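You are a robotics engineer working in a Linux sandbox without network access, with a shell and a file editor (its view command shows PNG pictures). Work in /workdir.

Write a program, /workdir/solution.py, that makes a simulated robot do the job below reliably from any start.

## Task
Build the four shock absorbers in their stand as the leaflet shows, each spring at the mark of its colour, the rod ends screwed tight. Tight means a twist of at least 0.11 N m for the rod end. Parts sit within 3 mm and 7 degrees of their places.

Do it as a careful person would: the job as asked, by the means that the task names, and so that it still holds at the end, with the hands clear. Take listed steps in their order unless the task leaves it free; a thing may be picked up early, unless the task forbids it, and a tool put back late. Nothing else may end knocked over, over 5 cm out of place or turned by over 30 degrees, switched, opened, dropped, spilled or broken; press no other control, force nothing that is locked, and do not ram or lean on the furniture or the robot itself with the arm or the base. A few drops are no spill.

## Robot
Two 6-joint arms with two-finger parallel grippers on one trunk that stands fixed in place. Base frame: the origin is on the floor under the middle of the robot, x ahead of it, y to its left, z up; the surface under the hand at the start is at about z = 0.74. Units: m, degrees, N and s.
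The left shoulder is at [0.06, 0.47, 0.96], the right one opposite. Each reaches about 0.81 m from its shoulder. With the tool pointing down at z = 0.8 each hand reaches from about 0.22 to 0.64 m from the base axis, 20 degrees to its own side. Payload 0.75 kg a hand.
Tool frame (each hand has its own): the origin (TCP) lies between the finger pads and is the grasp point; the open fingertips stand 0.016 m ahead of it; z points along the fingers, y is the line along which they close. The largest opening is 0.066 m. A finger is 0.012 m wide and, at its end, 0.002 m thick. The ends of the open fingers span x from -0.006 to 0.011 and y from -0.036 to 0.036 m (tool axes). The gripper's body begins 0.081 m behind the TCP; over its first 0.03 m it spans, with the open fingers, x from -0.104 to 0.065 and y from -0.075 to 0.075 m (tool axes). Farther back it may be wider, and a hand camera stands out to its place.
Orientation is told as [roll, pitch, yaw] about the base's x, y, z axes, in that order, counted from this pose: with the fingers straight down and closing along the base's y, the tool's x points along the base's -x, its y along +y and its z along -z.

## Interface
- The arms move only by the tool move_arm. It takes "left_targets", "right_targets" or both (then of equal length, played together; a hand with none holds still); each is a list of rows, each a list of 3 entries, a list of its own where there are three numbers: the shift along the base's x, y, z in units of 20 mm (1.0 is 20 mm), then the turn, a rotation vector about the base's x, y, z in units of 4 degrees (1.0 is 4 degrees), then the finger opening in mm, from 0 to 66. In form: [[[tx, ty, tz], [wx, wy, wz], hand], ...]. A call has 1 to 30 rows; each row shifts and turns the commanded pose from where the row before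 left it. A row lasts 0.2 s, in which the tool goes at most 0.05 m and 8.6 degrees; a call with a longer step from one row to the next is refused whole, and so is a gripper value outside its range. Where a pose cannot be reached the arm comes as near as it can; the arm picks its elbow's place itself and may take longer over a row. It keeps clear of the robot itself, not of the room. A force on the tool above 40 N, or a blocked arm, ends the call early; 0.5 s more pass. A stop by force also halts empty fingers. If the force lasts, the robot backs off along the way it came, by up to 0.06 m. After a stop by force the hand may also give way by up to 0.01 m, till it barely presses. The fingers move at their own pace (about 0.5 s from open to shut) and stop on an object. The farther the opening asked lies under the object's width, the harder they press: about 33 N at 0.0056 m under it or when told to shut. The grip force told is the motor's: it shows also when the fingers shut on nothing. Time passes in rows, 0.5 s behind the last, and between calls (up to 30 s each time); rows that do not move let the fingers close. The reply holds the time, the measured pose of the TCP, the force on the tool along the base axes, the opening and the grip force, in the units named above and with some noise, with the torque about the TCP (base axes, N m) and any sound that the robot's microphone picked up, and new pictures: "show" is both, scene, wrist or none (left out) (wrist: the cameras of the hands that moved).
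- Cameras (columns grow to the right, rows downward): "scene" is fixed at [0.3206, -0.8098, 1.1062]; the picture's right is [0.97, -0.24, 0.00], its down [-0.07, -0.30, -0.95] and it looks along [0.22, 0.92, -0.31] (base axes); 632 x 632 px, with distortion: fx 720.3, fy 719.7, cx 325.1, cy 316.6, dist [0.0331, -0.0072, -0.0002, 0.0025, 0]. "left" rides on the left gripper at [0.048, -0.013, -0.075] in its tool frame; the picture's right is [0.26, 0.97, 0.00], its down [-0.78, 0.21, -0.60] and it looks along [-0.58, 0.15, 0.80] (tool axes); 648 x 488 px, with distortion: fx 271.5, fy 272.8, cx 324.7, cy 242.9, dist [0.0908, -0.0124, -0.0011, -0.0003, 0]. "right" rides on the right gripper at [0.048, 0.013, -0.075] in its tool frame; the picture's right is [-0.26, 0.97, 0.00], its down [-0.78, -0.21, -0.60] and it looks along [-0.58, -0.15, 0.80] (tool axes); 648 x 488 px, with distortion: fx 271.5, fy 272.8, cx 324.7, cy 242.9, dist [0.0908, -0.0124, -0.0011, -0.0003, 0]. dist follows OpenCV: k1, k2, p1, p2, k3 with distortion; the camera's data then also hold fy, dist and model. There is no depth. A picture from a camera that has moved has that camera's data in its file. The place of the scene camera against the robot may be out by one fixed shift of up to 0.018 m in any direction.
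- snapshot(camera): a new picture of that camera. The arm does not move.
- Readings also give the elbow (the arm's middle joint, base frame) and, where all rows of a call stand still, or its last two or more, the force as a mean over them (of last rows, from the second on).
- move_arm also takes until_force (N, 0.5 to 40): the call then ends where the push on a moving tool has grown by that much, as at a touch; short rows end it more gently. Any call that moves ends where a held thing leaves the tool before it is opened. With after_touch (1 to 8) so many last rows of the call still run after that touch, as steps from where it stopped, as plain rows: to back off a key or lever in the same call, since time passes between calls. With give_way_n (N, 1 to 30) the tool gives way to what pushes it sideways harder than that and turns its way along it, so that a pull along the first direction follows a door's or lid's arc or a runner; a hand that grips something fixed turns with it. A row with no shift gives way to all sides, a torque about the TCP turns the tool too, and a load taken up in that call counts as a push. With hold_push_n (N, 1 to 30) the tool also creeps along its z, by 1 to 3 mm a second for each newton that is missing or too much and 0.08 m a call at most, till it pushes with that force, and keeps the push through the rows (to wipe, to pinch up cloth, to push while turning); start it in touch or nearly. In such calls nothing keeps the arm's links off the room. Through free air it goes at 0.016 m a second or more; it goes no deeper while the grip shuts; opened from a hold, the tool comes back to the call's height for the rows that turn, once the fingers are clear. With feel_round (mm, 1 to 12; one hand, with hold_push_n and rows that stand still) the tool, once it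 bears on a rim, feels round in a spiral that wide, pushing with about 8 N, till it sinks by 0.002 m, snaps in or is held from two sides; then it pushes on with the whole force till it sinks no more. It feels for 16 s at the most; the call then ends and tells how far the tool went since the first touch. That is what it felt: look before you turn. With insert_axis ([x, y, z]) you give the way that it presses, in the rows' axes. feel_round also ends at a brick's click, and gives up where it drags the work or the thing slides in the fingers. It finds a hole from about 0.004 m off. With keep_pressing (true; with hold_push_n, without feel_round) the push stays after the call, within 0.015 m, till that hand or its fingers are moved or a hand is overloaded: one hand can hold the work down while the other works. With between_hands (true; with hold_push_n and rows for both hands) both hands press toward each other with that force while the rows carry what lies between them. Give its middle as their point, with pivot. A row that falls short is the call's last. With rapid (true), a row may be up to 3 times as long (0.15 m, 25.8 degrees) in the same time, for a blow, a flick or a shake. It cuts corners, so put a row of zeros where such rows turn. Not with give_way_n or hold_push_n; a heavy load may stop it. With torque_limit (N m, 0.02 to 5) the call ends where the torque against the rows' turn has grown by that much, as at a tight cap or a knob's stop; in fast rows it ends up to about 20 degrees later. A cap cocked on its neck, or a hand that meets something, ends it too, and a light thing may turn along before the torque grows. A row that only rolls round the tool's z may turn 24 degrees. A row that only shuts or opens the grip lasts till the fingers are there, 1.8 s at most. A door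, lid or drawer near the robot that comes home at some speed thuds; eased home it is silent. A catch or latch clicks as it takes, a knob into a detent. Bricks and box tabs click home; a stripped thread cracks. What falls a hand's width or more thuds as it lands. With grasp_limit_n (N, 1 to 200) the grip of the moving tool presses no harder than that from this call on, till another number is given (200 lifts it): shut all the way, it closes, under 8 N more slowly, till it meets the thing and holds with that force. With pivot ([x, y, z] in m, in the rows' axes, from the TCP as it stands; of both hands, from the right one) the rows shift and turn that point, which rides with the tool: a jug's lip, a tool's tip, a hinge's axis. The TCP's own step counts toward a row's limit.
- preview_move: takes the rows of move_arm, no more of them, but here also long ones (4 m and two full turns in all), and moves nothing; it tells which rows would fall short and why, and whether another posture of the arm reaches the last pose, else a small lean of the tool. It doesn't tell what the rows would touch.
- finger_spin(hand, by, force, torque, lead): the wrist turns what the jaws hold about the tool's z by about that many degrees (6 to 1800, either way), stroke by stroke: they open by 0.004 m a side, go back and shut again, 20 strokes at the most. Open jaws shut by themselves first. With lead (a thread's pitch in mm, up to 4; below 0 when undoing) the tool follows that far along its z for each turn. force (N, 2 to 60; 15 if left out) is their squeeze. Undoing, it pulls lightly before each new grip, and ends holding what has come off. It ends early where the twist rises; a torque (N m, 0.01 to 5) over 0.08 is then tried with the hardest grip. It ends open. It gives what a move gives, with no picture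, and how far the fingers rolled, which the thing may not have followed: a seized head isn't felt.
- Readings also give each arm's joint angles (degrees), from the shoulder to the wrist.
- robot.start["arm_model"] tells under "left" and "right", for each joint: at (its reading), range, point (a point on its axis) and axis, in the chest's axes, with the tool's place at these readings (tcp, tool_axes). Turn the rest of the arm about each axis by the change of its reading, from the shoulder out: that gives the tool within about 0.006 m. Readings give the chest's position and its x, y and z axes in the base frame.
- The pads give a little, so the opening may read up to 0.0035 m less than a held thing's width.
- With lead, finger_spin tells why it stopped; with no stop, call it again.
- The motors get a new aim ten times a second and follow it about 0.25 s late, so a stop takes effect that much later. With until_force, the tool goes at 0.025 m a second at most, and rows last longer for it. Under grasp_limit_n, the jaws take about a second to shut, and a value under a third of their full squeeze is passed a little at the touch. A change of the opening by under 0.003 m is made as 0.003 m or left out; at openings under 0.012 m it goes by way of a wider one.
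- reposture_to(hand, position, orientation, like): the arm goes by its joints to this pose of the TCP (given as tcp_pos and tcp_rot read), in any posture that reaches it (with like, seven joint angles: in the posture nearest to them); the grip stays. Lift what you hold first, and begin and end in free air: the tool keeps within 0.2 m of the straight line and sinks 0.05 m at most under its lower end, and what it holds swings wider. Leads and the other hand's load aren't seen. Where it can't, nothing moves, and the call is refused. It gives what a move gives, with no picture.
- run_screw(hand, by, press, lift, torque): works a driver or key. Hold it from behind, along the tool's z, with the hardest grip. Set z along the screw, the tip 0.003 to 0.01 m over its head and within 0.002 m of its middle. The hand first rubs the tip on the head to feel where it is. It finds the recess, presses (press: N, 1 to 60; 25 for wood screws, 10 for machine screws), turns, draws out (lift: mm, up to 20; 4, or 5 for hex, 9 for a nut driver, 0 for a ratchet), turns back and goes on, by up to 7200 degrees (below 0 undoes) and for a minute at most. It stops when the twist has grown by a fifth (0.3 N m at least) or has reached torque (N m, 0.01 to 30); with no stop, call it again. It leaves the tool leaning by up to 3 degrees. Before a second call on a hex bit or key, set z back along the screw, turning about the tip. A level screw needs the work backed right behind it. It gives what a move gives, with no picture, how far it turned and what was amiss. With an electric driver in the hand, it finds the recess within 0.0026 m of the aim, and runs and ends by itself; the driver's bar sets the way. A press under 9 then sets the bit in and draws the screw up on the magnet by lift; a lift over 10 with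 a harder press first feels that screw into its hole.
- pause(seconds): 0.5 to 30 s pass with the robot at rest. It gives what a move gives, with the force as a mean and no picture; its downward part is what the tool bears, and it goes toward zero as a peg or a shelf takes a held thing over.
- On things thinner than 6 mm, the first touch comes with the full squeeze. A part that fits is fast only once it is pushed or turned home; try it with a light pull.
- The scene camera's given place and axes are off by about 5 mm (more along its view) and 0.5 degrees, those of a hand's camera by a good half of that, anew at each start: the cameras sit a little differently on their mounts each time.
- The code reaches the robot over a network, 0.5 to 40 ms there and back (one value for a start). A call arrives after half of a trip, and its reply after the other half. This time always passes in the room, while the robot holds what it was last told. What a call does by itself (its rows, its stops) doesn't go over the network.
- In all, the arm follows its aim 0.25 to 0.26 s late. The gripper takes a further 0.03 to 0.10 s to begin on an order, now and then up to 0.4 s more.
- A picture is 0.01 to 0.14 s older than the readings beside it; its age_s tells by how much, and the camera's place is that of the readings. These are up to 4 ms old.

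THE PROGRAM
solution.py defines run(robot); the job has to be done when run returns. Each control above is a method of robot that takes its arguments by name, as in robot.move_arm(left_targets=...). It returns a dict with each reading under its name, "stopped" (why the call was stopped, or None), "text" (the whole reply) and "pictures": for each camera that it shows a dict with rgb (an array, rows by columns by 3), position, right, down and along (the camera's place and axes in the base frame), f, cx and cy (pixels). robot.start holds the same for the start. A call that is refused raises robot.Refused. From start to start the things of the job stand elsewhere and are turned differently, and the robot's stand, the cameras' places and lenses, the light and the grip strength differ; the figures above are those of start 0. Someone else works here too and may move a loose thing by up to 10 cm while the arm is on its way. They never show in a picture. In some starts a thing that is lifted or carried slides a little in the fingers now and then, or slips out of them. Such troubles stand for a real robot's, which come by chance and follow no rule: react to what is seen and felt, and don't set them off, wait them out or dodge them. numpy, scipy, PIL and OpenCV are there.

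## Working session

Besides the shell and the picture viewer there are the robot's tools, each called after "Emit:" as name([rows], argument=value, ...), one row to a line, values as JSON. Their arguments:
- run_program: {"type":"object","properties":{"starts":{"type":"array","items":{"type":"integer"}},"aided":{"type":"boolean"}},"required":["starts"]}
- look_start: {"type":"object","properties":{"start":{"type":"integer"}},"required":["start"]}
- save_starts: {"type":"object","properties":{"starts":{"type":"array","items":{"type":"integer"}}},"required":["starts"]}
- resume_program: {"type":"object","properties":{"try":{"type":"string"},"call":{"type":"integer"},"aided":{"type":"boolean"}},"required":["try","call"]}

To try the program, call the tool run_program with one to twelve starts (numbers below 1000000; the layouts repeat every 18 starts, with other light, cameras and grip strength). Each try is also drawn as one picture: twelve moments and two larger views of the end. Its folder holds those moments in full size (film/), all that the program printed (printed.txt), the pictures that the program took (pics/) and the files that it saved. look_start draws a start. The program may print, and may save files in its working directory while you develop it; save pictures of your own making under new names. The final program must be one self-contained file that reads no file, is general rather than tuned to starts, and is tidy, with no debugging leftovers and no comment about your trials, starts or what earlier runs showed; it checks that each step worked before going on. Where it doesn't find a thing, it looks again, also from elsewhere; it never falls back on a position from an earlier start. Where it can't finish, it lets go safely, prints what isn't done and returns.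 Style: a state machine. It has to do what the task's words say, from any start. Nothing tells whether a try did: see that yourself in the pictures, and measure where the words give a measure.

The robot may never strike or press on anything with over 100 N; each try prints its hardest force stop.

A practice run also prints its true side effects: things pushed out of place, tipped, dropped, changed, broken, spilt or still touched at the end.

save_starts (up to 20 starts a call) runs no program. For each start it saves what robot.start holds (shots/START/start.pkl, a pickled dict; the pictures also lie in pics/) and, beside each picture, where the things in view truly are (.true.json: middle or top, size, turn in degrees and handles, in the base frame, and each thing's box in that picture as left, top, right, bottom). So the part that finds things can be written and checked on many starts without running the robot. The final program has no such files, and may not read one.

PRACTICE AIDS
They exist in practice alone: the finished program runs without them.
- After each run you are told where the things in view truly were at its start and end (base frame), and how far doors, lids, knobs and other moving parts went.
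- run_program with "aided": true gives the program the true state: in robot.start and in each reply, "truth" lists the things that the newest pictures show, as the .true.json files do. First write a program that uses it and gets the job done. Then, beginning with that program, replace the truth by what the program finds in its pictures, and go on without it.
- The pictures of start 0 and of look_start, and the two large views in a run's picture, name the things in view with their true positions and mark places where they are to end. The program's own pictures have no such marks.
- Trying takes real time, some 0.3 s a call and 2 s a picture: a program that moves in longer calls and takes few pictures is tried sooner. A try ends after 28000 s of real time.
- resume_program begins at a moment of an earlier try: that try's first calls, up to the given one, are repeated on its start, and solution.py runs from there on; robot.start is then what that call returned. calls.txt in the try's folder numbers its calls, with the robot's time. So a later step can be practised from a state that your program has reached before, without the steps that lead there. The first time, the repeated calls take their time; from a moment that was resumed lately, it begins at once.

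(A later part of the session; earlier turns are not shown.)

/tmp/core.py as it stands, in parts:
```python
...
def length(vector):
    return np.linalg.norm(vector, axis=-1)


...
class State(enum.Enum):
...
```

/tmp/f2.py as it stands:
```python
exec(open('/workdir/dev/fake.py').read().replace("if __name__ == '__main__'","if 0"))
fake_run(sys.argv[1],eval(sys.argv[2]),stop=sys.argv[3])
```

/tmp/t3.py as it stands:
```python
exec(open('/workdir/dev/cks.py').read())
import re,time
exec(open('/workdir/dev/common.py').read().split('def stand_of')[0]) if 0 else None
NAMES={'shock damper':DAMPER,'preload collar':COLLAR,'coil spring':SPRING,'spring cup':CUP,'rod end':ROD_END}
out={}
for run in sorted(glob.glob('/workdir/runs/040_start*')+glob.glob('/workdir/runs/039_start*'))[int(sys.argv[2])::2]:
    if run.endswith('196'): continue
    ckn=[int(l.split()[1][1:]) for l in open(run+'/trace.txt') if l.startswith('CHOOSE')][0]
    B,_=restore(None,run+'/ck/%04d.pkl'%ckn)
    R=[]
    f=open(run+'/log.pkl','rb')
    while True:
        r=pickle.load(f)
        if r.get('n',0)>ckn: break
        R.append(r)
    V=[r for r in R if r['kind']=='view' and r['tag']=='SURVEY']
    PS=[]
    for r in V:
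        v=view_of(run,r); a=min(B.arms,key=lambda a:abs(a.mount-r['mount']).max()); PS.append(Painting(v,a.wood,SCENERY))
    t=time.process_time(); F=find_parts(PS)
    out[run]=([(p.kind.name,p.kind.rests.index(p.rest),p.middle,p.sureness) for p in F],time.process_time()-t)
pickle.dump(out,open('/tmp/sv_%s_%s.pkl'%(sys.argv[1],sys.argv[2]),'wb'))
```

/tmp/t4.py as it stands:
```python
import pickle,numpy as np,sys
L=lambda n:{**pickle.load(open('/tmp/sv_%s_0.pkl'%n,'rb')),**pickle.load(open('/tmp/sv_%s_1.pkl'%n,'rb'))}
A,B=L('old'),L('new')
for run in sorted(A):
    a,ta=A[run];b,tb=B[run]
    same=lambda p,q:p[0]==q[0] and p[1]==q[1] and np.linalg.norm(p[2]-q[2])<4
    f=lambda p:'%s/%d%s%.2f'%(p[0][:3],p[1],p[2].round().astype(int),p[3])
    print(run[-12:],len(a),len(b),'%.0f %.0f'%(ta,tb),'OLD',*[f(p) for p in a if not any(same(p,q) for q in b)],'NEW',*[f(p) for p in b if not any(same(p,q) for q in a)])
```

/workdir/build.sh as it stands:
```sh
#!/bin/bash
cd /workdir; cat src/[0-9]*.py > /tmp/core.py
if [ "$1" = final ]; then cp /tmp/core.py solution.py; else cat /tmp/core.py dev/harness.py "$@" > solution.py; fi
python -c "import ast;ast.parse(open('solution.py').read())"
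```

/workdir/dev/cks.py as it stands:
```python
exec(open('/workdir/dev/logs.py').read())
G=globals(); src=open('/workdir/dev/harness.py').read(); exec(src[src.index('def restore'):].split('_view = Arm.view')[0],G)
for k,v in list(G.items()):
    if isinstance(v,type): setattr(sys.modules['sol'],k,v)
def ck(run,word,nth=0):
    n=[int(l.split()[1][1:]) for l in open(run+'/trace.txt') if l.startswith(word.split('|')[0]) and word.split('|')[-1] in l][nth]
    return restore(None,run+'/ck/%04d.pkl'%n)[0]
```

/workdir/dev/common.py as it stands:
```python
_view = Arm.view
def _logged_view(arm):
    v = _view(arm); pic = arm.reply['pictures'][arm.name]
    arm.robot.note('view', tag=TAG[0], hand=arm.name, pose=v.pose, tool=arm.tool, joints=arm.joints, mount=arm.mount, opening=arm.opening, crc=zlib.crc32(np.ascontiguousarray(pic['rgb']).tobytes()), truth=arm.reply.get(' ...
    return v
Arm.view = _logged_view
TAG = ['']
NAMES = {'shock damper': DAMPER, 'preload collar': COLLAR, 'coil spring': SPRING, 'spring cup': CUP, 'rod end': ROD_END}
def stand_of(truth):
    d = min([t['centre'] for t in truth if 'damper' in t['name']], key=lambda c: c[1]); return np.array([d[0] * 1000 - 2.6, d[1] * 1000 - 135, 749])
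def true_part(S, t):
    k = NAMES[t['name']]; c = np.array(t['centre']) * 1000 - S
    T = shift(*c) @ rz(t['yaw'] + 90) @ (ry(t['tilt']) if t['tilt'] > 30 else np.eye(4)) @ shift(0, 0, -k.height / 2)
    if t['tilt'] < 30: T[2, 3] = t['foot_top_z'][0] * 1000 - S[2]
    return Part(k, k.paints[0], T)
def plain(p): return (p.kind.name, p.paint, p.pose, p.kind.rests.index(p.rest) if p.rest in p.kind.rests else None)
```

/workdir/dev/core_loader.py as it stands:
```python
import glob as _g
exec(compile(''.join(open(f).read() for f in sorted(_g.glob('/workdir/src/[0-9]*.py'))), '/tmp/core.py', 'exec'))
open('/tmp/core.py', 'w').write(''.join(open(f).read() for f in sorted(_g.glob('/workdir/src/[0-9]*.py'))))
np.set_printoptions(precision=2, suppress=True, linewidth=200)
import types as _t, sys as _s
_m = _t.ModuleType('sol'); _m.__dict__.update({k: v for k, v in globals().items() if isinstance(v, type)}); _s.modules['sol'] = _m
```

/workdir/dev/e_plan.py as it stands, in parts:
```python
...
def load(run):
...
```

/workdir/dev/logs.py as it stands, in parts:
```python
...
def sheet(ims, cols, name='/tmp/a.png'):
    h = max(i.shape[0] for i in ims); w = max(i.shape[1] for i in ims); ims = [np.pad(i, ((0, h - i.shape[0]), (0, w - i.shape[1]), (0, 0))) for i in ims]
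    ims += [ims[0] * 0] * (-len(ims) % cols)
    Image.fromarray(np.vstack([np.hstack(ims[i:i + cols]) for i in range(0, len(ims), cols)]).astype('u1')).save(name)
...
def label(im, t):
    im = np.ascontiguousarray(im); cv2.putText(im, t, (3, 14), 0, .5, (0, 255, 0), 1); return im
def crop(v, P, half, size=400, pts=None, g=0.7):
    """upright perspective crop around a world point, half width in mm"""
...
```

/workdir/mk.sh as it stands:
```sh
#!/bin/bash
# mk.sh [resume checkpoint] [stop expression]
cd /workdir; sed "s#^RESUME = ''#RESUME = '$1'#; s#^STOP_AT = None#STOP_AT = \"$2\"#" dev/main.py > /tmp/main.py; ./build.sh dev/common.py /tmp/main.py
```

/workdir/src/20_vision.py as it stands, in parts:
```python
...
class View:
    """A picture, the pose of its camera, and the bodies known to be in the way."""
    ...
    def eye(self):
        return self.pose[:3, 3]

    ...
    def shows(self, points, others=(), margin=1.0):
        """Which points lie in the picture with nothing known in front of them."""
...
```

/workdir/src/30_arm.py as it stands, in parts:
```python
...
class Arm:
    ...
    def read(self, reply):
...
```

```bash
cd /workdir && export OMP_NUM_THREADS=1 OPENBLAS_NUM_THREADS=1 && cat > /tmp/eq.sh <<'E'
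cd /workdir
./mk.sh
timeout 100 python /tmp/f2.py runs/040_start373/ck/0382.pkl '{}' "state is State.APPROACH"
timeout 100 python /tmp/f2.py runs/040_start373/ck/0030.pkl '{}' "state is State.APPROACH"
timeout 100 python /tmp/f2.py runs/040_start360/ck/0042.pkl '{3:"x"}' "state in (State.CHOOSE,State.SURVEY)"
timeout 100 python /tmp/f2.py runs/040_start361/ck/0774.pkl '{}' "state in (State.CHOOSE,State.SURVEY)"
E
bash /tmp/eq.sh > /tmp/eq_new.txt 2>&1; mv src /tmp/src_new; cp -r /tmp/src_pre_wrap src; bash /tmp/eq.sh > /tmp/eq_old.txt 2>&1; rm -rf src; mv /tmp/src_new src; diff /tmp/eq_old.txt /tmp/eq_new.txt; cut -c1-170 /tmp/eq_new.txt | head -50; cp /tmp/sv_new_0.pkl /tmp/sv_old_0.pkl; cp /tmp/sv_new_1.pkl /tmp/sv_old_1.pkl; python /tmp/t3.py new 0 & python /tmp/t3.py new 1; wait; python /tmp/t4.py | grep -v "OLD NEW$"
```

```text
t0 cpu0 [3, 2, 2, 2] tight 0 

APPROACH n0 t0 right spring slot -24 cost 0.1 at [  98. -184.   29.] t0 pick 33u put 33u -> [   0. -190.    0.]

t0 cpu0 [0, 0, 0, 0] tight 0 

APPROACH n0 t0 left collar slot -72 cost 4.2 at [ 84. -16.  12.] t88 pick 33u put 35u -> [-104.  160.   12.]

t36 cpu3 [0, 0, 0, 0] tight 0 SET_DOWN:x
CARRY n0 t0
  sight False
  held w23.5 share 0.00/60 d[0. 0. 0.] pitch -0.0 tilt 0.1  
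SET_DOWN n1 t5
  SETBACK x
RECOVER n4 t9
  sight False
CARRY n9 t20
  sight False
  held w23.5 share 0.00/60 d[0. 0. 0.] pitch -0.0 tilt 0.1  
SET_DOWN n10 t23
  press 2.5' 2.5' 2.5' 2.5' foot [-160.   219.9   -2.1]
CHOOSE n20 t36

t47 cpu1 [5, 5, 5, 5] tight 1 
TIGHTEN n0 t0
  sight False
  descend 12.0/12.0 [-0.   0.1 -0. ]
  descend 4.0/4.0 [ 0.2  0.1 -0. ]
  wrench 2160 [-0.   0.1 -0. ] w11.3: 4 4 4 4 4 4 6 w11.3 f0 [-1.4 -0.6 -3.1]  
  wrench 2238 [ 0.2  0.1 -0. ] w11.3: 8 11 13 15 17 20 22 w11.3 f0 [-1.1 -0.4 -2.3]  TIGHT
INSPECT n32 t38
  sight False
  sight False
CHOOSE n35 t47
```

```bash
cd /workdir && ./build.sh final && rm -rf /tmp/src_041 && cp -r src /tmp/src_041 && md5sum solution.py && wc -l solution.py && grep -n "open(\|import \|truth\|print(" solution.py
```

```text
67ce4f6155b07e3ea5afa56aab6fd7bd  solution.py
2437 solution.py
6:import collections
7:import contextlib
8:import copy
9:import enum
10:import itertools
12:import cv2
13:import numpy as np
14:from scipy.spatial import ConvexHull
15:from scipy.spatial.transform import Rotation
2437:        print(f"Shock absorber {number}: {builder.outcome(slot)}.")
```

Emit:
run_program(starts=[544,546,549,552,555,557,540,541,548,553,554,556])

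```text
start 544: the program ran to its end; ended at 1995 s after 1174 calls; force stops 0; side effects: none; picture: runs/041_start544/film.png
truly, at the start (base frame, m): shock damper middle [0.489, 0.146, 0.766], turned -90.0 degrees; preload collar middle [0.352, -0.105, 0.753], turned 174.0 degrees; coil spring middle [0.575, -0.104, 0.778], turned -73.0 degrees; spring cup middle [0.406, -0.087, 0.756], turned -71.0 degrees; shock damper middle [0.489, 0.194, 0.766], turned -90.0 degrees; preload collar middle [0.365, 0.091, 0.753], turned -39.0 degrees; coil spring middle [0.552, -0.172, 0.778], turned -90.0 degrees; spring cup middle [0.579, 0.102, 0.756], turned -54.0 degrees; shock damper middle [0.489, 0.242, 0.766], turned -90.0 degrees; preload collar middle [0.372, 0.242, 0.753], turned -90.0 degrees; coil spring middle [0.606, -0.242, 0.778], turned -135.0 degrees; spring cup middle [0.472, -0.22, 0.756], turned -90.0 degrees; shock damper middle [0.489, 0.29, 0.766], turned -90.0 degrees; preload collar middle [0.372, 0.29, 0.753], turned -90.0 degrees; coil spring middle [0.516, -0.277, 0.778], turned -149.0 degrees; spring cup middle [0.437, -0.284, 0.756], turned -47.0 degrees
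truly, at the end (base frame, m): shock damper middle [0.488, 0.083, 0.811], turned -92.0 degrees; preload collar middle [0.486, -0.061, 0.785], turned -19.0 degrees; coil spring middle [0.488, 0.084, 0.819], turned -132.0 degrees; spring cup middle [0.487, 0.036, 0.849], turned -57.0 degrees; shock damper middle [0.487, 0.035, 0.811], turned -94.0 degrees; preload collar middle [0.488, 0.083, 0.785], turned -27.0 degrees; coil spring middle [0.487, 0.036, 0.819], turned -150.0 degrees; spring cup middle [0.488, 0.083, 0.849], turned -65.0 degrees; shock damper middle [0.487, -0.013, 0.811], turned -93.0 degrees; preload collar middle [0.487, 0.036, 0.785], turned -89.0 degrees; coil spring middle [0.487, -0.013, 0.819], turned -96.0 degrees; spring cup middle [0.487, -0.061, 0.849], turned -134.0 degrees; shock damper middle [0.487, -0.061, 0.811], turned -94.0 degrees; preload collar middle [0.487, -0.013, 0.785], turned -5.0 degrees; coil spring middle [0.486, -0.061, 0.819], turned 174.0 degrees; spring cup middle [0.487, -0.013, 0.849], turned -37.0 degrees
Shock absorber 1: built, and tight after 6.4 turns with 0.22 N m at the wrist.
Shock absorber 2: built, and tight after 6.4 turns with 0.21 N m at the wrist.
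Shock absorber 3: built, and tight after 6.4 turns with 0.21 N m at the wrist.
Shock absorber 4: built, and tight after 6.4 turns with 0.21 N m at the wrist.

start 546: the program ran to its end; ended at 2082 s after 1259 calls; force stops 0; side effects: none; picture: runs/041_start546/film.png
truly, at the start (base frame, m): shock damper middle [0.489, 0.146, 0.766], turned -90.0 degrees; preload collar middle [0.583, -0.061, 0.753], turned -73.0 degrees; coil spring middle [0.552, -0.124, 0.778], turned -90.0 degrees; spring cup middle [0.578, 0.125, 0.756], turned 165.0 degrees; shock damper middle [0.489, 0.194, 0.766], turned -90.0 degrees; preload collar middle [0.359, 0.104, 0.753], turned 102.0 degrees; coil spring middle [0.578, -0.16, 0.778], turned -84.0 degrees; spring cup middle [0.346, -0.084, 0.756], turned -60.0 degrees; shock damper middle [0.489, 0.242, 0.766], turned -90.0 degrees; preload collar middle [0.402, 0.248, 0.753], turned 173.0 degrees; coil spring middle [0.552, -0.22, 0.778], turned -90.0 degrees; spring cup middle [0.639, -0.232, 0.75], turned 69.0 degrees; shock damper middle [0.489, 0.29, 0.766], turned -90.0 degrees; preload collar middle [0.372, 0.29, 0.753], turned -90.0 degrees; coil spring middle [0.589, -0.364, 0.769], turned -114.0 degrees; spring cup middle [0.533, -0.33, 0.747], turned -179.0 degrees
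truly, at the end (base frame, m): shock damper middle [0.489, 0.084, 0.811], turned -96.0 degrees; preload collar middle [0.48, -0.06, 0.785], turned -53.0 degrees; coil spring middle [0.489, 0.084, 0.819], turned -147.0 degrees; spring cup middle [0.48, -0.061, 0.849], turned -167.0 degrees; shock damper middle [0.486, 0.036, 0.811], turned -96.0 degrees; preload collar middle [0.489, 0.084, 0.785], turned -56.0 degrees; coil spring middle [0.486, 0.035, 0.819], turned -101.0 degrees; spring cup middle [0.486, 0.036, 0.849], turned 11.0 degrees; shock damper middle [0.483, -0.012, 0.811], turned -97.0 degrees; preload collar middle [0.486, 0.035, 0.785], turned 174.0 degrees; coil spring middle [0.48, -0.06, 0.819], turned -92.0 degrees; spring cup middle [0.489, 0.084, 0.849], turned 54.0 degrees; shock damper middle [0.48, -0.06, 0.811], turned -97.0 degrees; preload collar middle [0.483, -0.012, 0.785], turned -24.0 degrees; coil spring middle [0.483, -0.012, 0.819], turned -161.0 degrees; spring cup middle [0.483, -0.012, 0.849], turned 115.0 degrees
Shock absorber 1: built, and tight after 6.4 turns with 0.21 N m at the wrist.
Shock absorber 2: built, and tight after 6.5 turns with 0.21 N m at the wrist.
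Shock absorber 3: built, and tight after 6.3 turns with 0.20 N m at the wrist.
Shock absorber 4: built, and tight after 6.3 turns with 0.20 N m at the wrist.

start 549: the program ran to its end; ended at 2138 s after 1240 calls; force stops 0; side effects: none; picture: runs/041_start549/film.png
truly, at the start (base frame, m): shock damper middle [0.489, 0.146, 0.766], turned -90.0 degrees; preload collar middle [0.39, -0.092, 0.753], turned -174.0 degrees; coil spring middle [0.572, -0.044, 0.778], turned 38.0 degrees; spring cup middle [0.352, -0.05, 0.756], turned -169.0 degrees; shock damper middle [0.489, 0.194, 0.766], turned -90.0 degrees; preload collar middle [0.374, 0.021, 0.753], turned 27.0 degrees; coil spring middle [0.573, -0.147, 0.778], turned 75.0 degrees; spring cup middle [0.461, -0.156, 0.756], turned -6.0 degrees; shock damper middle [0.489, 0.242, 0.766], turned -90.0 degrees; preload collar middle [0.372, 0.242, 0.753], turned -90.0 degrees; coil spring middle [0.595, -0.222, 0.778], turned 84.0 degrees; spring cup middle [0.472, -0.22, 0.756], turned -90.0 degrees; shock damper middle [0.489, 0.29, 0.766], turned -90.0 degrees; preload collar middle [0.372, 0.29, 0.753], turned -90.0 degrees; coil spring middle [0.526, -0.33, 0.751], turned -180.0 degrees; spring cup middle [0.344, -0.345, 0.747], turned -27.0 degrees
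truly, at the end (base frame, m): shock damper middle [0.488, 0.083, 0.811], turned -95.0 degrees; preload collar middle [0.489, 0.083, 0.785], turned 143.0 degrees; coil spring middle [0.489, 0.084, 0.819], turned -39.0 degrees; spring cup middle [0.487, 0.035, 0.849], turned -122.0 degrees; shock damper middle [0.486, -0.06, 0.811], turned -95.0 degrees; preload collar middle [0.486, -0.061, 0.785], turned 45.0 degrees; coil spring middle [0.487, 0.035, 0.819], turned 21.0 degrees; spring cup middle [0.489, 0.083, 0.849], turned 38.0 degrees; shock damper middle [0.488, 0.035, 0.811], turned -95.0 degrees; preload collar middle [0.488, 0.035, 0.785], turned -98.0 degrees; coil spring middle [0.486, -0.06, 0.819], turned 90.0 degrees; spring cup middle [0.486, -0.06, 0.849], turned 129.0 degrees; shock damper middle [0.487, -0.012, 0.811], turned -92.0 degrees; preload collar middle [0.487, -0.013, 0.785], turned -12.0 degrees; coil spring middle [0.487, -0.012, 0.819], turned -103.0 degrees; spring cup middle [0.487, -0.013, 0.849], turned -93.0 degrees
Shock absorber 1: built, and tight after 6.3 turns with 0.21 N m at the wrist.
Shock absorber 2: built, and tight after 6.4 turns with 0.22 N m at the wrist.
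Shock absorber 3: built, and tight after 6.4 turns with 0.20 N m at the wrist.
Shock absorber 4: built, and tight after 6.4 turns with 0.21 N m at the wrist.

start 552: the program ran to its end; ended at 2009 s after 1165 calls; force stops 0; side effects: none; picture: runs/041_start552/film.png
truly, at the start (base frame, m): shock damper middle [0.439, 0.196, 0.766], turned -90.0 degrees; preload collar middle [0.307, -0.09, 0.753], turned -32.0 degrees; coil spring middle [0.529, 0.006, 0.778], turned 16.0 degrees; spring cup middle [0.298, -0.012, 0.756], turned 67.0 degrees; shock damper middle [0.439, 0.244, 0.766], turned -90.0 degrees; preload collar middle [0.314, 0.153, 0.753], turned 51.0 degrees; coil spring middle [0.495, -0.096, 0.778], turned -113.0 degrees; spring cup middle [0.441, -0.098, 0.756], turned 83.0 degrees; shock damper middle [0.439, 0.292, 0.766], turned -90.0 degrees; preload collar middle [0.339, 0.299, 0.753], turned -100.0 degrees; coil spring middle [0.502, -0.17, 0.778], turned -90.0 degrees; spring cup middle [0.542, -0.173, 0.756], turned -19.0 degrees; shock damper middle [0.439, 0.34, 0.766], turned -90.0 degrees; preload collar middle [0.322, 0.34, 0.753], turned -90.0 degrees; coil spring middle [0.472, -0.209, 0.778], turned 1.0 degrees; spring cup middle [0.332, -0.223, 0.756], turned -14.0 degrees
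truly, at the end (base frame, m): shock damper middle [0.437, 0.037, 0.811], turned -94.0 degrees; preload collar middle [0.437, 0.133, 0.785], turned -40.0 degrees; coil spring middle [0.438, 0.134, 0.819], turned 158.0 degrees; spring cup middle [0.437, 0.037, 0.849], turned -5.0 degrees; shock damper middle [0.437, -0.011, 0.811], turned -93.0 degrees; preload collar middle [0.437, -0.011, 0.785], turned -16.0 degrees; coil spring middle [0.437, 0.085, 0.819], turned -99.0 degrees; spring cup middle [0.437, -0.011, 0.849], turned -8.0 degrees; shock damper middle [0.437, 0.085, 0.811], turned -92.0 degrees; preload collar middle [0.437, 0.085, 0.785], turned -165.0 degrees; coil spring middle [0.437, 0.038, 0.819], turned -87.0 degrees; spring cup middle [0.438, 0.133, 0.849], turned -52.0 degrees; shock damper middle [0.437, 0.133, 0.811], turned -93.0 degrees; preload collar middle [0.437, 0.037, 0.785], turned -5.0 degrees; coil spring middle [0.437, -0.011, 0.819], turned -56.0 degrees; spring cup middle [0.437, 0.085, 0.849], turned -138.0 degrees
Shock absorber 1: built, and tight after 6.3 turns with 0.22 N m at the wrist.
Shock absorber 2: built, and tight after 6.3 turns with 0.20 N m at the wrist.
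Shock absorber 3: built, and tight after 6.3 turns with 0.22 N m at the wrist.
Shock absorber 4: built, and tight after 6.3 turns with 0.23 N m at the wrist.

start 555: the program ran to its end; ended at 2112 s after 1279 calls; force stops 0; side effects: none; picture: runs/041_start555/film.png
truly, at the start (base frame, m): shock damper middle [0.439, 0.146, 0.766], turned -90.0 degrees; preload collar middle [0.302, 0.034, 0.753], turned 55.0 degrees; coil spring middle [0.538, -0.131, 0.778], turned 164.0 degrees; spring cup middle [0.363, 0.056, 0.756], turned 118.0 degrees; shock damper middle [0.439, 0.194, 0.766], turned -90.0 degrees; preload collar middle [0.526, 0.186, 0.753], turned 110.0 degrees; coil spring middle [0.454, -0.157, 0.778], turned 176.0 degrees; spring cup middle [0.302, -0.142, 0.756], turned -68.0 degrees; shock damper middle [0.439, 0.242, 0.766], turned -90.0 degrees; preload collar middle [0.322, 0.242, 0.753], turned -90.0 degrees; coil spring middle [0.485, -0.231, 0.778], turned -40.0 degrees; spring cup middle [0.381, -0.218, 0.756], turned 45.0 degrees; shock damper middle [0.439, 0.29, 0.766], turned -90.0 degrees; preload collar middle [0.322, 0.29, 0.753], turned -90.0 degrees; coil spring middle [0.559, -0.25, 0.778], turned 173.0 degrees; spring cup middle [0.556, -0.308, 0.747], turned 145.0 degrees
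truly, at the end (base frame, m): shock damper middle [0.437, -0.013, 0.811], turned -94.0 degrees; preload collar middle [0.437, -0.061, 0.785], turned -17.0 degrees; coil spring middle [0.438, 0.084, 0.819], turned 108.0 degrees; spring cup middle [0.438, 0.084, 0.849], turned 85.0 degrees; shock damper middle [0.437, -0.061, 0.811], turned -94.0 degrees; preload collar middle [0.438, 0.084, 0.785], turned 49.0 degrees; coil spring middle [0.437, 0.036, 0.819], turned -168.0 degrees; spring cup middle [0.436, -0.061, 0.849], turned 109.0 degrees; shock damper middle [0.437, 0.035, 0.811], turned -94.0 degrees; preload collar middle [0.437, -0.013, 0.785], turned 74.0 degrees; coil spring middle [0.436, -0.061, 0.819], turned -43.0 degrees; spring cup middle [0.437, -0.013, 0.849], turned -95.0 degrees; shock damper middle [0.438, 0.083, 0.811], turned -92.0 degrees; preload collar middle [0.438, 0.035, 0.785], turned 141.0 degrees; coil spring middle [0.437, -0.013, 0.819], turned -101.0 degrees; spring cup middle [0.437, 0.036, 0.849], turned 148.0 degrees
Shock absorber 1: built, and tight after 6.2 turns with 0.20 N m at the wrist.
Shock absorber 2: built, and tight after 6.4 turns with 0.21 N m at the wrist.
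Shock absorber 3: built, and tight after 6.4 turns with 0.21 N m at the wrist.
Shock absorber 4: built, and tight after 6.4 turns with 0.20 N m at the wrist.

start 557: the program ran to its end; ended at 2140 s after 1295 calls; force stops 0; side effects: none; picture: runs/041_start557/film.png
truly, at the start (base frame, m): shock damper middle [0.489, 0.146, 0.766], turned -90.0 degrees; preload collar middle [0.388, -0.043, 0.753], turned 144.0 degrees; coil spring middle [0.589, -0.082, 0.778], turned 171.0 degrees; spring cup middle [0.391, 0.186, 0.756], turned -79.0 degrees; shock damper middle [0.489, 0.194, 0.766], turned -90.0 degrees; preload collar middle [0.592, 0.115, 0.753], turned 165.0 degrees; coil spring middle [0.536, -0.137, 0.778], turned 75.0 degrees; spring cup middle [0.353, -0.127, 0.756], turned 48.0 degrees; shock damper middle [0.489, 0.242, 0.766], turned -90.0 degrees; preload collar middle [0.372, 0.242, 0.753], turned -90.0 degrees; coil spring middle [0.515, -0.226, 0.778], turned -77.0 degrees; spring cup middle [0.611, -0.227, 0.756], turned -88.0 degrees; shock damper middle [0.489, 0.29, 0.766], turned -90.0 degrees; preload collar middle [0.372, 0.29, 0.753], turned -90.0 degrees; coil spring middle [0.64, -0.325, 0.769], turned 91.0 degrees; spring cup middle [0.349, -0.272, 0.756], turned 127.0 degrees
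truly, at the end (base frame, m): shock damper middle [0.488, 0.083, 0.811], turned -93.0 degrees; preload collar middle [0.487, -0.061, 0.785], turned 158.0 degrees; coil spring middle [0.488, 0.084, 0.819], turned 100.0 degrees; spring cup middle [0.487, -0.013, 0.849], turned -110.0 degrees; shock damper middle [0.487, -0.061, 0.811], turned -94.0 degrees; preload collar middle [0.488, 0.035, 0.785], turned -126.0 degrees; coil spring middle [0.488, 0.035, 0.819], turned 14.0 degrees; spring cup middle [0.488, 0.083, 0.849], turned 89.0 degrees; shock damper middle [0.487, -0.013, 0.811], turned -93.0 degrees; preload collar middle [0.487, -0.013, 0.785], turned -102.0 degrees; coil spring middle [0.487, -0.013, 0.819], turned -66.0 degrees; spring cup middle [0.488, 0.035, 0.849], turned -99.0 degrees; shock damper middle [0.488, 0.035, 0.811], turned -94.0 degrees; preload collar middle [0.488, 0.083, 0.785], turned 153.0 degrees; coil spring middle [0.487, -0.061, 0.819], turned 56.0 degrees; spring cup middle [0.487, -0.061, 0.849], turned -59.0 degrees
Shock absorber 1: built, and tight after 6.2 turns with 0.20 N m at the wrist.
Shock absorber 2: built, and tight after 6.4 turns with 0.21 N m at the wrist.
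Shock absorber 3: built, and tight after 6.4 turns with 0.20 N m at the wrist.
Shock absorber 4: built, and tight after 6.4 turns with 0.20 N m at the wrist.

start 540: the program ran to its end; ended at 2028 s after 1202 calls; force stops 0; side effects: none; picture: runs/041_start540/film.png
truly, at the start (base frame, m): shock damper middle [0.489, 0.146, 0.766], turned -90.0 degrees; preload collar middle [0.389, 0.193, 0.753], turned -85.0 degrees; coil spring middle [0.572, -0.075, 0.778], turned -75.0 degrees; spring cup middle [0.386, 0.033, 0.756], turned 118.0 degrees; shock damper middle [0.489, 0.194, 0.766], turned -90.0 degrees; preload collar middle [0.561, 0.03, 0.753], turned 138.0 degrees; coil spring middle [0.552, -0.172, 0.778], turned -90.0 degrees; spring cup middle [0.354, -0.019, 0.756], turned -120.0 degrees; shock damper middle [0.489, 0.242, 0.766], turned -90.0 degrees; preload collar middle [0.393, 0.247, 0.753], turned 37.0 degrees; coil spring middle [0.552, -0.22, 0.778], turned -90.0 degrees; spring cup middle [0.622, -0.211, 0.756], turned -2.0 degrees; shock damper middle [0.489, 0.29, 0.766], turned -90.0 degrees; preload collar middle [0.372, 0.29, 0.753], turned -90.0 degrees; coil spring middle [0.525, -0.285, 0.778], turned 163.0 degrees; spring cup middle [0.478, -0.342, 0.747], turned -9.0 degrees
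truly, at the end (base frame, m): shock damper middle [0.488, 0.084, 0.811], turned -95.0 degrees; preload collar middle [0.487, 0.084, 0.785], turned 155.0 degrees; coil spring middle [0.487, 0.084, 0.819], turned -147.0 degrees; spring cup middle [0.483, -0.06, 0.849], turned 98.0 degrees; shock damper middle [0.483, -0.06, 0.811], turned -95.0 degrees; preload collar middle [0.485, -0.012, 0.785], turned 83.0 degrees; coil spring middle [0.486, 0.035, 0.819], turned -99.0 degrees; spring cup middle [0.486, 0.035, 0.849], turned -85.0 degrees; shock damper middle [0.485, -0.012, 0.811], turned -95.0 degrees; preload collar middle [0.486, 0.035, 0.785], turned 127.0 degrees; coil spring middle [0.484, -0.013, 0.819], turned -107.0 degrees; spring cup middle [0.487, 0.084, 0.849], turned 12.0 degrees; shock damper middle [0.486, 0.035, 0.811], turned -94.0 degrees; preload collar middle [0.484, -0.06, 0.785], turned -112.0 degrees; coil spring middle [0.484, -0.06, 0.819], turned 149.0 degrees; spring cup middle [0.484, -0.013, 0.849], turned -60.0 degrees
Shock absorber 1: built, and tight after 6.3 turns with 0.20 N m at the wrist.
Shock absorber 2: built, and tight after 6.5 turns with 0.21 N m at the wrist.
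Shock absorber 3: built, and tight after 6.4 turns with 0.21 N m at the wrist.
Shock absorber 4: built, and tight after 6.4 turns with 0.23 N m at the wrist.

start 541: the program ran to its end; ended at 2211 s after 1323 calls; force stops 0; side effects: none; picture: runs/041_start541/film.png
truly, at the start (base frame, m): shock damper middle [0.489, 0.146, 0.766], turned -90.0 degrees; preload collar middle [0.588, -0.039, 0.753], turned -73.0 degrees; coil spring middle [0.589, -0.107, 0.778], turned -40.0 degrees; spring cup middle [0.352, -0.001, 0.756], turned 27.0 degrees; shock damper middle [0.489, 0.194, 0.766], turned -90.0 degrees; preload collar middle [0.377, 0.136, 0.753], turned -149.0 degrees; coil spring middle [0.53, -0.142, 0.778], turned -84.0 degrees; spring cup middle [0.37, 0.08, 0.756], turned 88.0 degrees; shock damper middle [0.489, 0.242, 0.766], turned -90.0 degrees; coil spring middle [0.58, -0.227, 0.778], turned 150.0 degrees; spring cup middle [0.495, -0.229, 0.756], turned -69.0 degrees; shock damper middle [0.489, 0.29, 0.766], turned -90.0 degrees; preload collar middle [0.41, 0.256, 0.753], turned 179.0 degrees; coil spring middle [0.596, -0.348, 0.769], turned -142.0 degrees; spring cup middle [0.333, -0.314, 0.747], turned 151.0 degrees; rod end middle [0.414, -0.125, 0.754], turned 146.0 degrees
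truly, at the end (base frame, m): shock damper middle [0.489, 0.084, 0.811], turned -95.0 degrees; preload collar middle [0.485, -0.06, 0.785], turned -31.0 degrees; coil spring middle [0.489, 0.084, 0.819], turned -95.0 degrees; spring cup middle [0.487, -0.012, 0.849], turned 60.0 degrees; shock damper middle [0.485, -0.06, 0.811], turned -94.0 degrees; preload collar middle [0.487, -0.012, 0.785], turned -76.0 degrees; coil spring middle [0.488, 0.036, 0.819], turned -146.0 degrees; spring cup middle [0.489, 0.084, 0.849], turned 62.0 degrees; shock damper middle [0.487, -0.012, 0.811], turned -93.0 degrees; preload collar middle [0.488, 0.035, 0.785], turned -104.0 degrees; coil spring middle [0.487, -0.012, 0.819], turned -168.0 degrees; spring cup middle [0.485, -0.06, 0.849], turned -75.0 degrees; shock damper middle [0.488, 0.036, 0.811], turned -94.0 degrees; preload collar middle [0.489, 0.084, 0.785], turned 148.0 degrees; coil spring middle [0.485, -0.06, 0.819], turned -167.0 degrees; spring cup middle [0.488, 0.035, 0.849], turned 126.0 degrees
Shock absorber 1: built, and tight after 6.3 turns with 0.21 N m at the wrist.
Shock absorber 2: built, and tight after 6.4 turns with 0.20 N m at the wrist.
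Shock absorber 3: built, and tight after 6.5 turns with 0.21 N m at the wrist.
Shock absorber 4: built, and tight after 6.4 turns with 0.20 N m at the wrist.

start 548: the program ran to its end; ended at 2076 s after 1241 calls; force stops 0; side effects: none; picture: runs/041_start548/film.png
truly, at the start (base frame, m): shock damper middle [0.489, 0.146, 0.766], turned -90.0 degrees; preload collar middle [0.566, 0.002, 0.753], turned -111.0 degrees; coil spring middle [0.51, -0.124, 0.778], turned -9.0 degrees; spring cup middle [0.37, 0.043, 0.756], turned -24.0 degrees; shock damper middle [0.489, 0.194, 0.766], turned -90.0 degrees; preload collar middle [0.362, 0.088, 0.753], turned 91.0 degrees; coil spring middle [0.583, -0.18, 0.778], turned -38.0 degrees; spring cup middle [0.565, -0.075, 0.756], turned 25.0 degrees; shock damper middle [0.489, 0.242, 0.766], turned -90.0 degrees; preload collar middle [0.372, 0.242, 0.753], turned -90.0 degrees; coil spring middle [0.583, -0.226, 0.778], turned -153.0 degrees; spring cup middle [0.444, -0.219, 0.756], turned 57.0 degrees; shock damper middle [0.489, 0.29, 0.766], turned -90.0 degrees; preload collar middle [0.372, 0.29, 0.753], turned -90.0 degrees; coil spring middle [0.523, -0.249, 0.778], turned -127.0 degrees; spring cup middle [0.524, -0.359, 0.747], turned -104.0 degrees
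truly, at the end (base frame, m): shock damper middle [0.488, 0.083, 0.811], turned -94.0 degrees; preload collar middle [0.487, 0.035, 0.785], turned -81.0 degrees; coil spring middle [0.488, 0.084, 0.819], turned -77.0 degrees; spring cup middle [0.487, -0.013, 0.849], turned -88.0 degrees; shock damper middle [0.487, -0.013, 0.811], turned -93.0 degrees; preload collar middle [0.486, -0.061, 0.785], turned 9.0 degrees; coil spring middle [0.487, 0.036, 0.819], turned -90.0 degrees; spring cup middle [0.488, 0.084, 0.849], turned -7.0 degrees; shock damper middle [0.487, -0.061, 0.811], turned -94.0 degrees; preload collar middle [0.488, 0.083, 0.785], turned -121.0 degrees; coil spring middle [0.487, -0.013, 0.819], turned 121.0 degrees; spring cup middle [0.488, 0.036, 0.849], turned 52.0 degrees; shock damper middle [0.488, 0.035, 0.811], turned -94.0 degrees; preload collar middle [0.487, -0.013, 0.785], turned -15.0 degrees; coil spring middle [0.487, -0.061, 0.819], turned -158.0 degrees; spring cup middle [0.486, -0.061, 0.849], turned -145.0 degrees
Shock absorber 1: built, and tight after 6.3 turns with 0.20 N m at the wrist.
Shock absorber 2: built, and tight after 6.3 turns with 0.20 N m at the wrist.
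Shock absorber 3: built, and tight after 6.5 turns with 0.21 N m at the wrist.
Shock absorber 4: built, and tight after 6.4 turns with 0.20 N m at the wrist.

start 553: the program ran to its end; ended at 2076 s after 1231 calls; force stops 0; side effects: none; picture: runs/041_start553/film.png
truly, at the start (base frame, m): shock damper middle [0.439, 0.146, 0.766], turned -90.0 degrees; preload collar middle [0.525, -0.012, 0.753], turned 28.0 degrees; coil spring middle [0.502, -0.124, 0.778], turned -90.0 degrees; spring cup middle [0.526, -0.065, 0.756], turned 95.0 degrees; shock damper middle [0.439, 0.194, 0.766], turned -90.0 degrees; preload collar middle [0.307, 0.105, 0.753], turned 47.0 degrees; coil spring middle [0.536, -0.174, 0.778], turned -128.0 degrees; spring cup middle [0.52, 0.054, 0.756], turned 31.0 degrees; shock damper middle [0.439, 0.242, 0.766], turned -90.0 degrees; preload collar middle [0.308, 0.242, 0.753], turned -13.0 degrees; coil spring middle [0.611, -0.231, 0.751], turned -85.0 degrees; spring cup middle [0.377, -0.209, 0.756], turned 41.0 degrees; shock damper middle [0.439, 0.29, 0.766], turned -90.0 degrees; preload collar middle [0.339, 0.288, 0.753], turned 0.0 degrees; coil spring middle [0.525, -0.322, 0.769], turned 21.0 degrees; spring cup middle [0.445, -0.313, 0.747], turned -36.0 degrees
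truly, at the end (base frame, m): shock damper middle [0.437, -0.012, 0.811], turned -94.0 degrees; preload collar middle [0.437, 0.036, 0.785], turned 3.0 degrees; coil spring middle [0.439, 0.084, 0.819], turned -144.0 degrees; spring cup middle [0.438, 0.036, 0.849], turned 5.0 degrees; shock damper middle [0.437, -0.06, 0.811], turned -94.0 degrees; preload collar middle [0.436, -0.06, 0.785], turned -19.0 degrees; coil spring middle [0.438, 0.036, 0.819], turned -74.0 degrees; spring cup middle [0.438, 0.084, 0.849], turned 134.0 degrees; shock damper middle [0.438, 0.036, 0.811], turned -94.0 degrees; preload collar middle [0.439, 0.083, 0.785], turned -117.0 degrees; coil spring middle [0.437, -0.012, 0.819], turned 47.0 degrees; spring cup middle [0.436, -0.06, 0.849], turned -16.0 degrees; shock damper middle [0.438, 0.083, 0.811], turned -94.0 degrees; preload collar middle [0.437, -0.012, 0.785], turned 90.0 degrees; coil spring middle [0.436, -0.06, 0.819], turned -18.0 degrees; spring cup middle [0.437, -0.012, 0.849], turned -60.0 degrees
Shock absorber 1: built, and tight after 6.3 turns with 0.20 N m at the wrist.
Shock absorber 2: built, and tight after 6.3 turns with 0.20 N m at the wrist.
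Shock absorber 3: built, and tight after 6.3 turns with 0.20 N m at the wrist.
Shock absorber 4: built, and tight after 6.3 turns with 0.21 N m at the wrist.

start 554: the program ran to its end; ended at 2389 s after 1274 calls; force stops 0; side effects: none; picture: runs/041_start554/film.png
truly, at the start (base frame, m): shock damper middle [0.489, 0.146, 0.766], turned -90.0 degrees; preload collar middle [0.578, -0.003, 0.753], turned 4.0 degrees; coil spring middle [0.574, -0.056, 0.778], turned 22.0 degrees; spring cup middle [0.402, 0.061, 0.756], turned 31.0 degrees; shock damper middle [0.489, 0.194, 0.766], turned -90.0 degrees; preload collar middle [0.359, 0.123, 0.753], turned 149.0 degrees; coil spring middle [0.531, -0.121, 0.778], turned 17.0 degrees; spring cup middle [0.577, -0.137, 0.756], turned -130.0 degrees; shock damper middle [0.489, 0.242, 0.766], turned -90.0 degrees; preload collar middle [0.392, 0.24, 0.753], turned -23.0 degrees; coil spring middle [0.571, -0.239, 0.778], turned -72.0 degrees; spring cup middle [0.343, -0.215, 0.756], turned 85.0 degrees; shock damper middle [0.489, 0.29, 0.766], turned -90.0 degrees; preload collar middle [0.372, 0.29, 0.753], turned -90.0 degrees; coil spring middle [0.621, -0.269, 0.778], turned -135.0 degrees; spring cup middle [0.425, -0.258, 0.756], turned -23.0 degrees
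truly, at the end (base frame, m): shock damper middle [0.49, 0.083, 0.811], turned -92.0 degrees; preload collar middle [0.489, 0.083, 0.785], turned 156.0 degrees; coil spring middle [0.49, 0.083, 0.819], turned -47.0 degrees; spring cup middle [0.482, -0.06, 0.849], turned 12.0 degrees; shock damper middle [0.483, -0.06, 0.811], turned -95.0 degrees; preload collar middle [0.482, -0.061, 0.785], turned 126.0 degrees; coil spring middle [0.487, 0.035, 0.819], turned -44.0 degrees; spring cup middle [0.49, 0.083, 0.849], turned -123.0 degrees; shock damper middle [0.485, -0.013, 0.811], turned -96.0 degrees; preload collar middle [0.487, 0.035, 0.785], turned -30.0 degrees; coil spring middle [0.482, -0.06, 0.819], turned -85.0 degrees; spring cup middle [0.485, -0.012, 0.849], turned 88.0 degrees; shock damper middle [0.487, 0.035, 0.811], turned -96.0 degrees; preload collar middle [0.485, -0.013, 0.785], turned -17.0 degrees; coil spring middle [0.485, -0.013, 0.819], turned -53.0 degrees; spring cup middle [0.487, 0.035, 0.849], turned -77.0 degrees
Shock absorber 1: built, and tight after 6.3 turns with 0.20 N m at the wrist.
Shock absorber 2: built, and tight after 6.5 turns with 0.21 N m at the wrist.
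Shock absorber 3: built, and tight after 6.4 turns with 0.21 N m at the wrist.
Shock absorber 4: NOT finished, it lacks its rod end: the fingers met something beside the rod end.

start 556: the program ran to its end; ended at 2157 s after 1230 calls; force stops 0; side effects: none; picture: runs/041_start556/film.png
truly, at the start (base frame, m): shock damper middle [0.489, 0.196, 0.766], turned -90.0 degrees; preload collar middle [0.575, 0.183, 0.753], turned -110.0 degrees; coil spring middle [0.552, -0.074, 0.778], turned -90.0 degrees; spring cup middle [0.399, -0.028, 0.756], turned 47.0 degrees; shock damper middle [0.489, 0.244, 0.766], turned -90.0 degrees; preload collar middle [0.403, 0.136, 0.753], turned 27.0 degrees; coil spring middle [0.542, -0.14, 0.778], turned 90.0 degrees; spring cup middle [0.415, 0.092, 0.756], turned -69.0 degrees; shock damper middle [0.489, 0.292, 0.766], turned -90.0 degrees; preload collar middle [0.372, 0.292, 0.753], turned -90.0 degrees; coil spring middle [0.552, -0.192, 0.778], turned -73.0 degrees; spring cup middle [0.472, -0.17, 0.756], turned -90.0 degrees; shock damper middle [0.489, 0.34, 0.766], turned -90.0 degrees; preload collar middle [0.372, 0.34, 0.753], turned -90.0 degrees; coil spring middle [0.51, -0.32, 0.769], turned -138.0 degrees; spring cup middle [0.431, -0.358, 0.747], turned 45.0 degrees
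truly, at the end (base frame, m): shock damper middle [0.488, 0.085, 0.811], turned -94.0 degrees; preload collar middle [0.488, 0.085, 0.785], turned -26.0 degrees; coil spring middle [0.488, 0.133, 0.819], turned -136.0 degrees; spring cup middle [0.488, 0.133, 0.849], turned -6.0 degrees; shock damper middle [0.488, -0.011, 0.811], turned -94.0 degrees; preload collar middle [0.488, 0.134, 0.785], turned 41.0 degrees; coil spring middle [0.487, 0.085, 0.819], turned 37.0 degrees; spring cup middle [0.487, 0.085, 0.849], turned -62.0 degrees; shock damper middle [0.488, 0.133, 0.811], turned -94.0 degrees; preload collar middle [0.487, 0.037, 0.785], turned -116.0 degrees; coil spring middle [0.487, -0.011, 0.819], turned 179.0 degrees; spring cup middle [0.487, -0.011, 0.849], turned -167.0 degrees; shock damper middle [0.488, 0.037, 0.811], turned -93.0 degrees; preload collar middle [0.487, -0.011, 0.785], turned -14.0 degrees; coil spring middle [0.487, 0.037, 0.819], turned -178.0 degrees; spring cup middle [0.488, 0.037, 0.849], turned 10.0 degrees
Shock absorber 1: built, and tight after 6.4 turns with 0.21 N m at the wrist.
Shock absorber 2: built, and tight after 6.4 turns with 0.21 N m at the wrist.
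Shock absorber 3: built, and tight after 6.3 turns with 0.20 N m at the wrist.
Shock absorber 4: built, and tight after 6.3 turns with 0.20 N m at the wrist.
```

```bash
cd /workdir; ls runs/041_start554; ls runs/041_start554/pics | wc -l; ls runs/041_start554/pics | sed -n '1,6p'; head -5 runs/041_start554/calls.txt | cut -c1-250; cat runs/041_start554/pics/$(ls runs/041_start554/pics | grep json | tail -1)
```

```text
calls.txt
film
film.png
pics
printed.txt
solution.py
344
000_left.json
000_left.png
000_right.json
000_right.png
000_scene.json
000_scene.png
1 1.5 s reposture_to
2 3.6 s reposture_to
3 7.4 s move_arm
4 10.5 s move_arm
5 15.6 s move_arm
{"position": [0.43, -0.0859, 0.9852], "right": [-0.0828, 0.9817, 0.1718], "down": [0.744, -0.0538, 0.666], "along": [0.6631, 0.1829, -0.726], "f": 271.5, "cx": 324.7, "cy": 242.9, "fy": 272.8, "dist": [0.0908, -0.0124, -0.0011, -0.0003, 0], "model": "radial", "age_s": 0.02}
```

View /workdir/runs/041_start554/film.png

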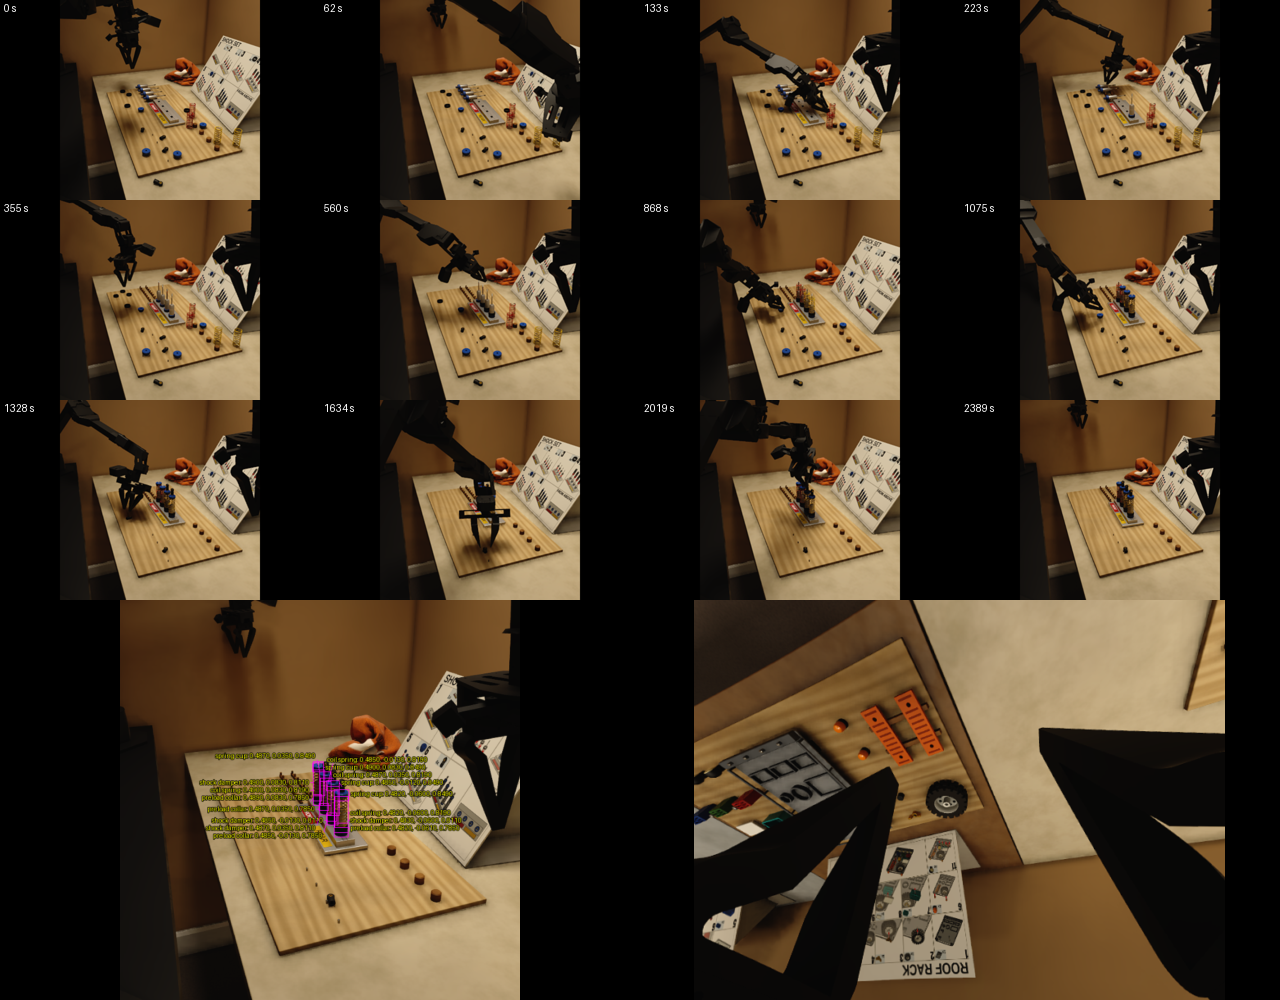

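```bash
cd /workdir && export OMP_NUM_THREADS=1 OPENBLAS_NUM_THREADS=1 && cat > /tmp/p1.py <<'E'
exec(open('/workdir/dev/logs.py').read())
run='/workdir/runs/041_start554'
S=np.array([486.4,11,749.])
P=S+(-90,-228,5)
ims=[]
for f in sorted(glob.glob(run+'/pics/*_right.json')+glob.glob(run+'/pics/*_left.json')):
    d=json.load(open(f)); d['rgb']=np.array(Image.open(f[:-4]+'png').convert('RGB'))
    T=np.eye(4); T[:3,:3]=np.array([d['right'],d['down'],d['along']]).T; T[:3,3]=np.array(d['position'])*1000
    v=View(d,T)
    if length(v.eye-P)<175 and v.shows(P[None])[0]:
        print(os.path.basename(f),(v.eye-S).round(),end='; ')
        ims.append(label(crop(v,P,45,310),os.path.basename(f)[:-5]))
sheet(ims[-16:],4)
E
python /tmp/p1.py
```

```text
492_right.json [-127. -259.  145.]; 504_right.json [-123. -258.  153.]; 524_right.json [ -50. -306.  144.]; 534_right.json [ -47. -303.  150.]; 663_right.json [-105. -237.  142.]; 682_right.json [-106. -243.  141.]; 683_right.json [ -89. -170.  144.]; 684_right.json [-133. -198.  111.]; 695_right.json [-134. -197.  113.]; 731_right.json [-114. -252.  137.]; 751_right.json [ -30. -185.  100.]; 770_right.json [ -36. -181.  100.]; 795_right.json [ -40. -178.  100.]; 816_right.json [ -47. -174.  100.]; 835_right.json [ -46. -175.  100.]; 858_right.json [ -49. -173.   99.]; 879_right.json [ -49. -173.  100.]; 897_right.json [ -49. -172.   99.]; 
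```

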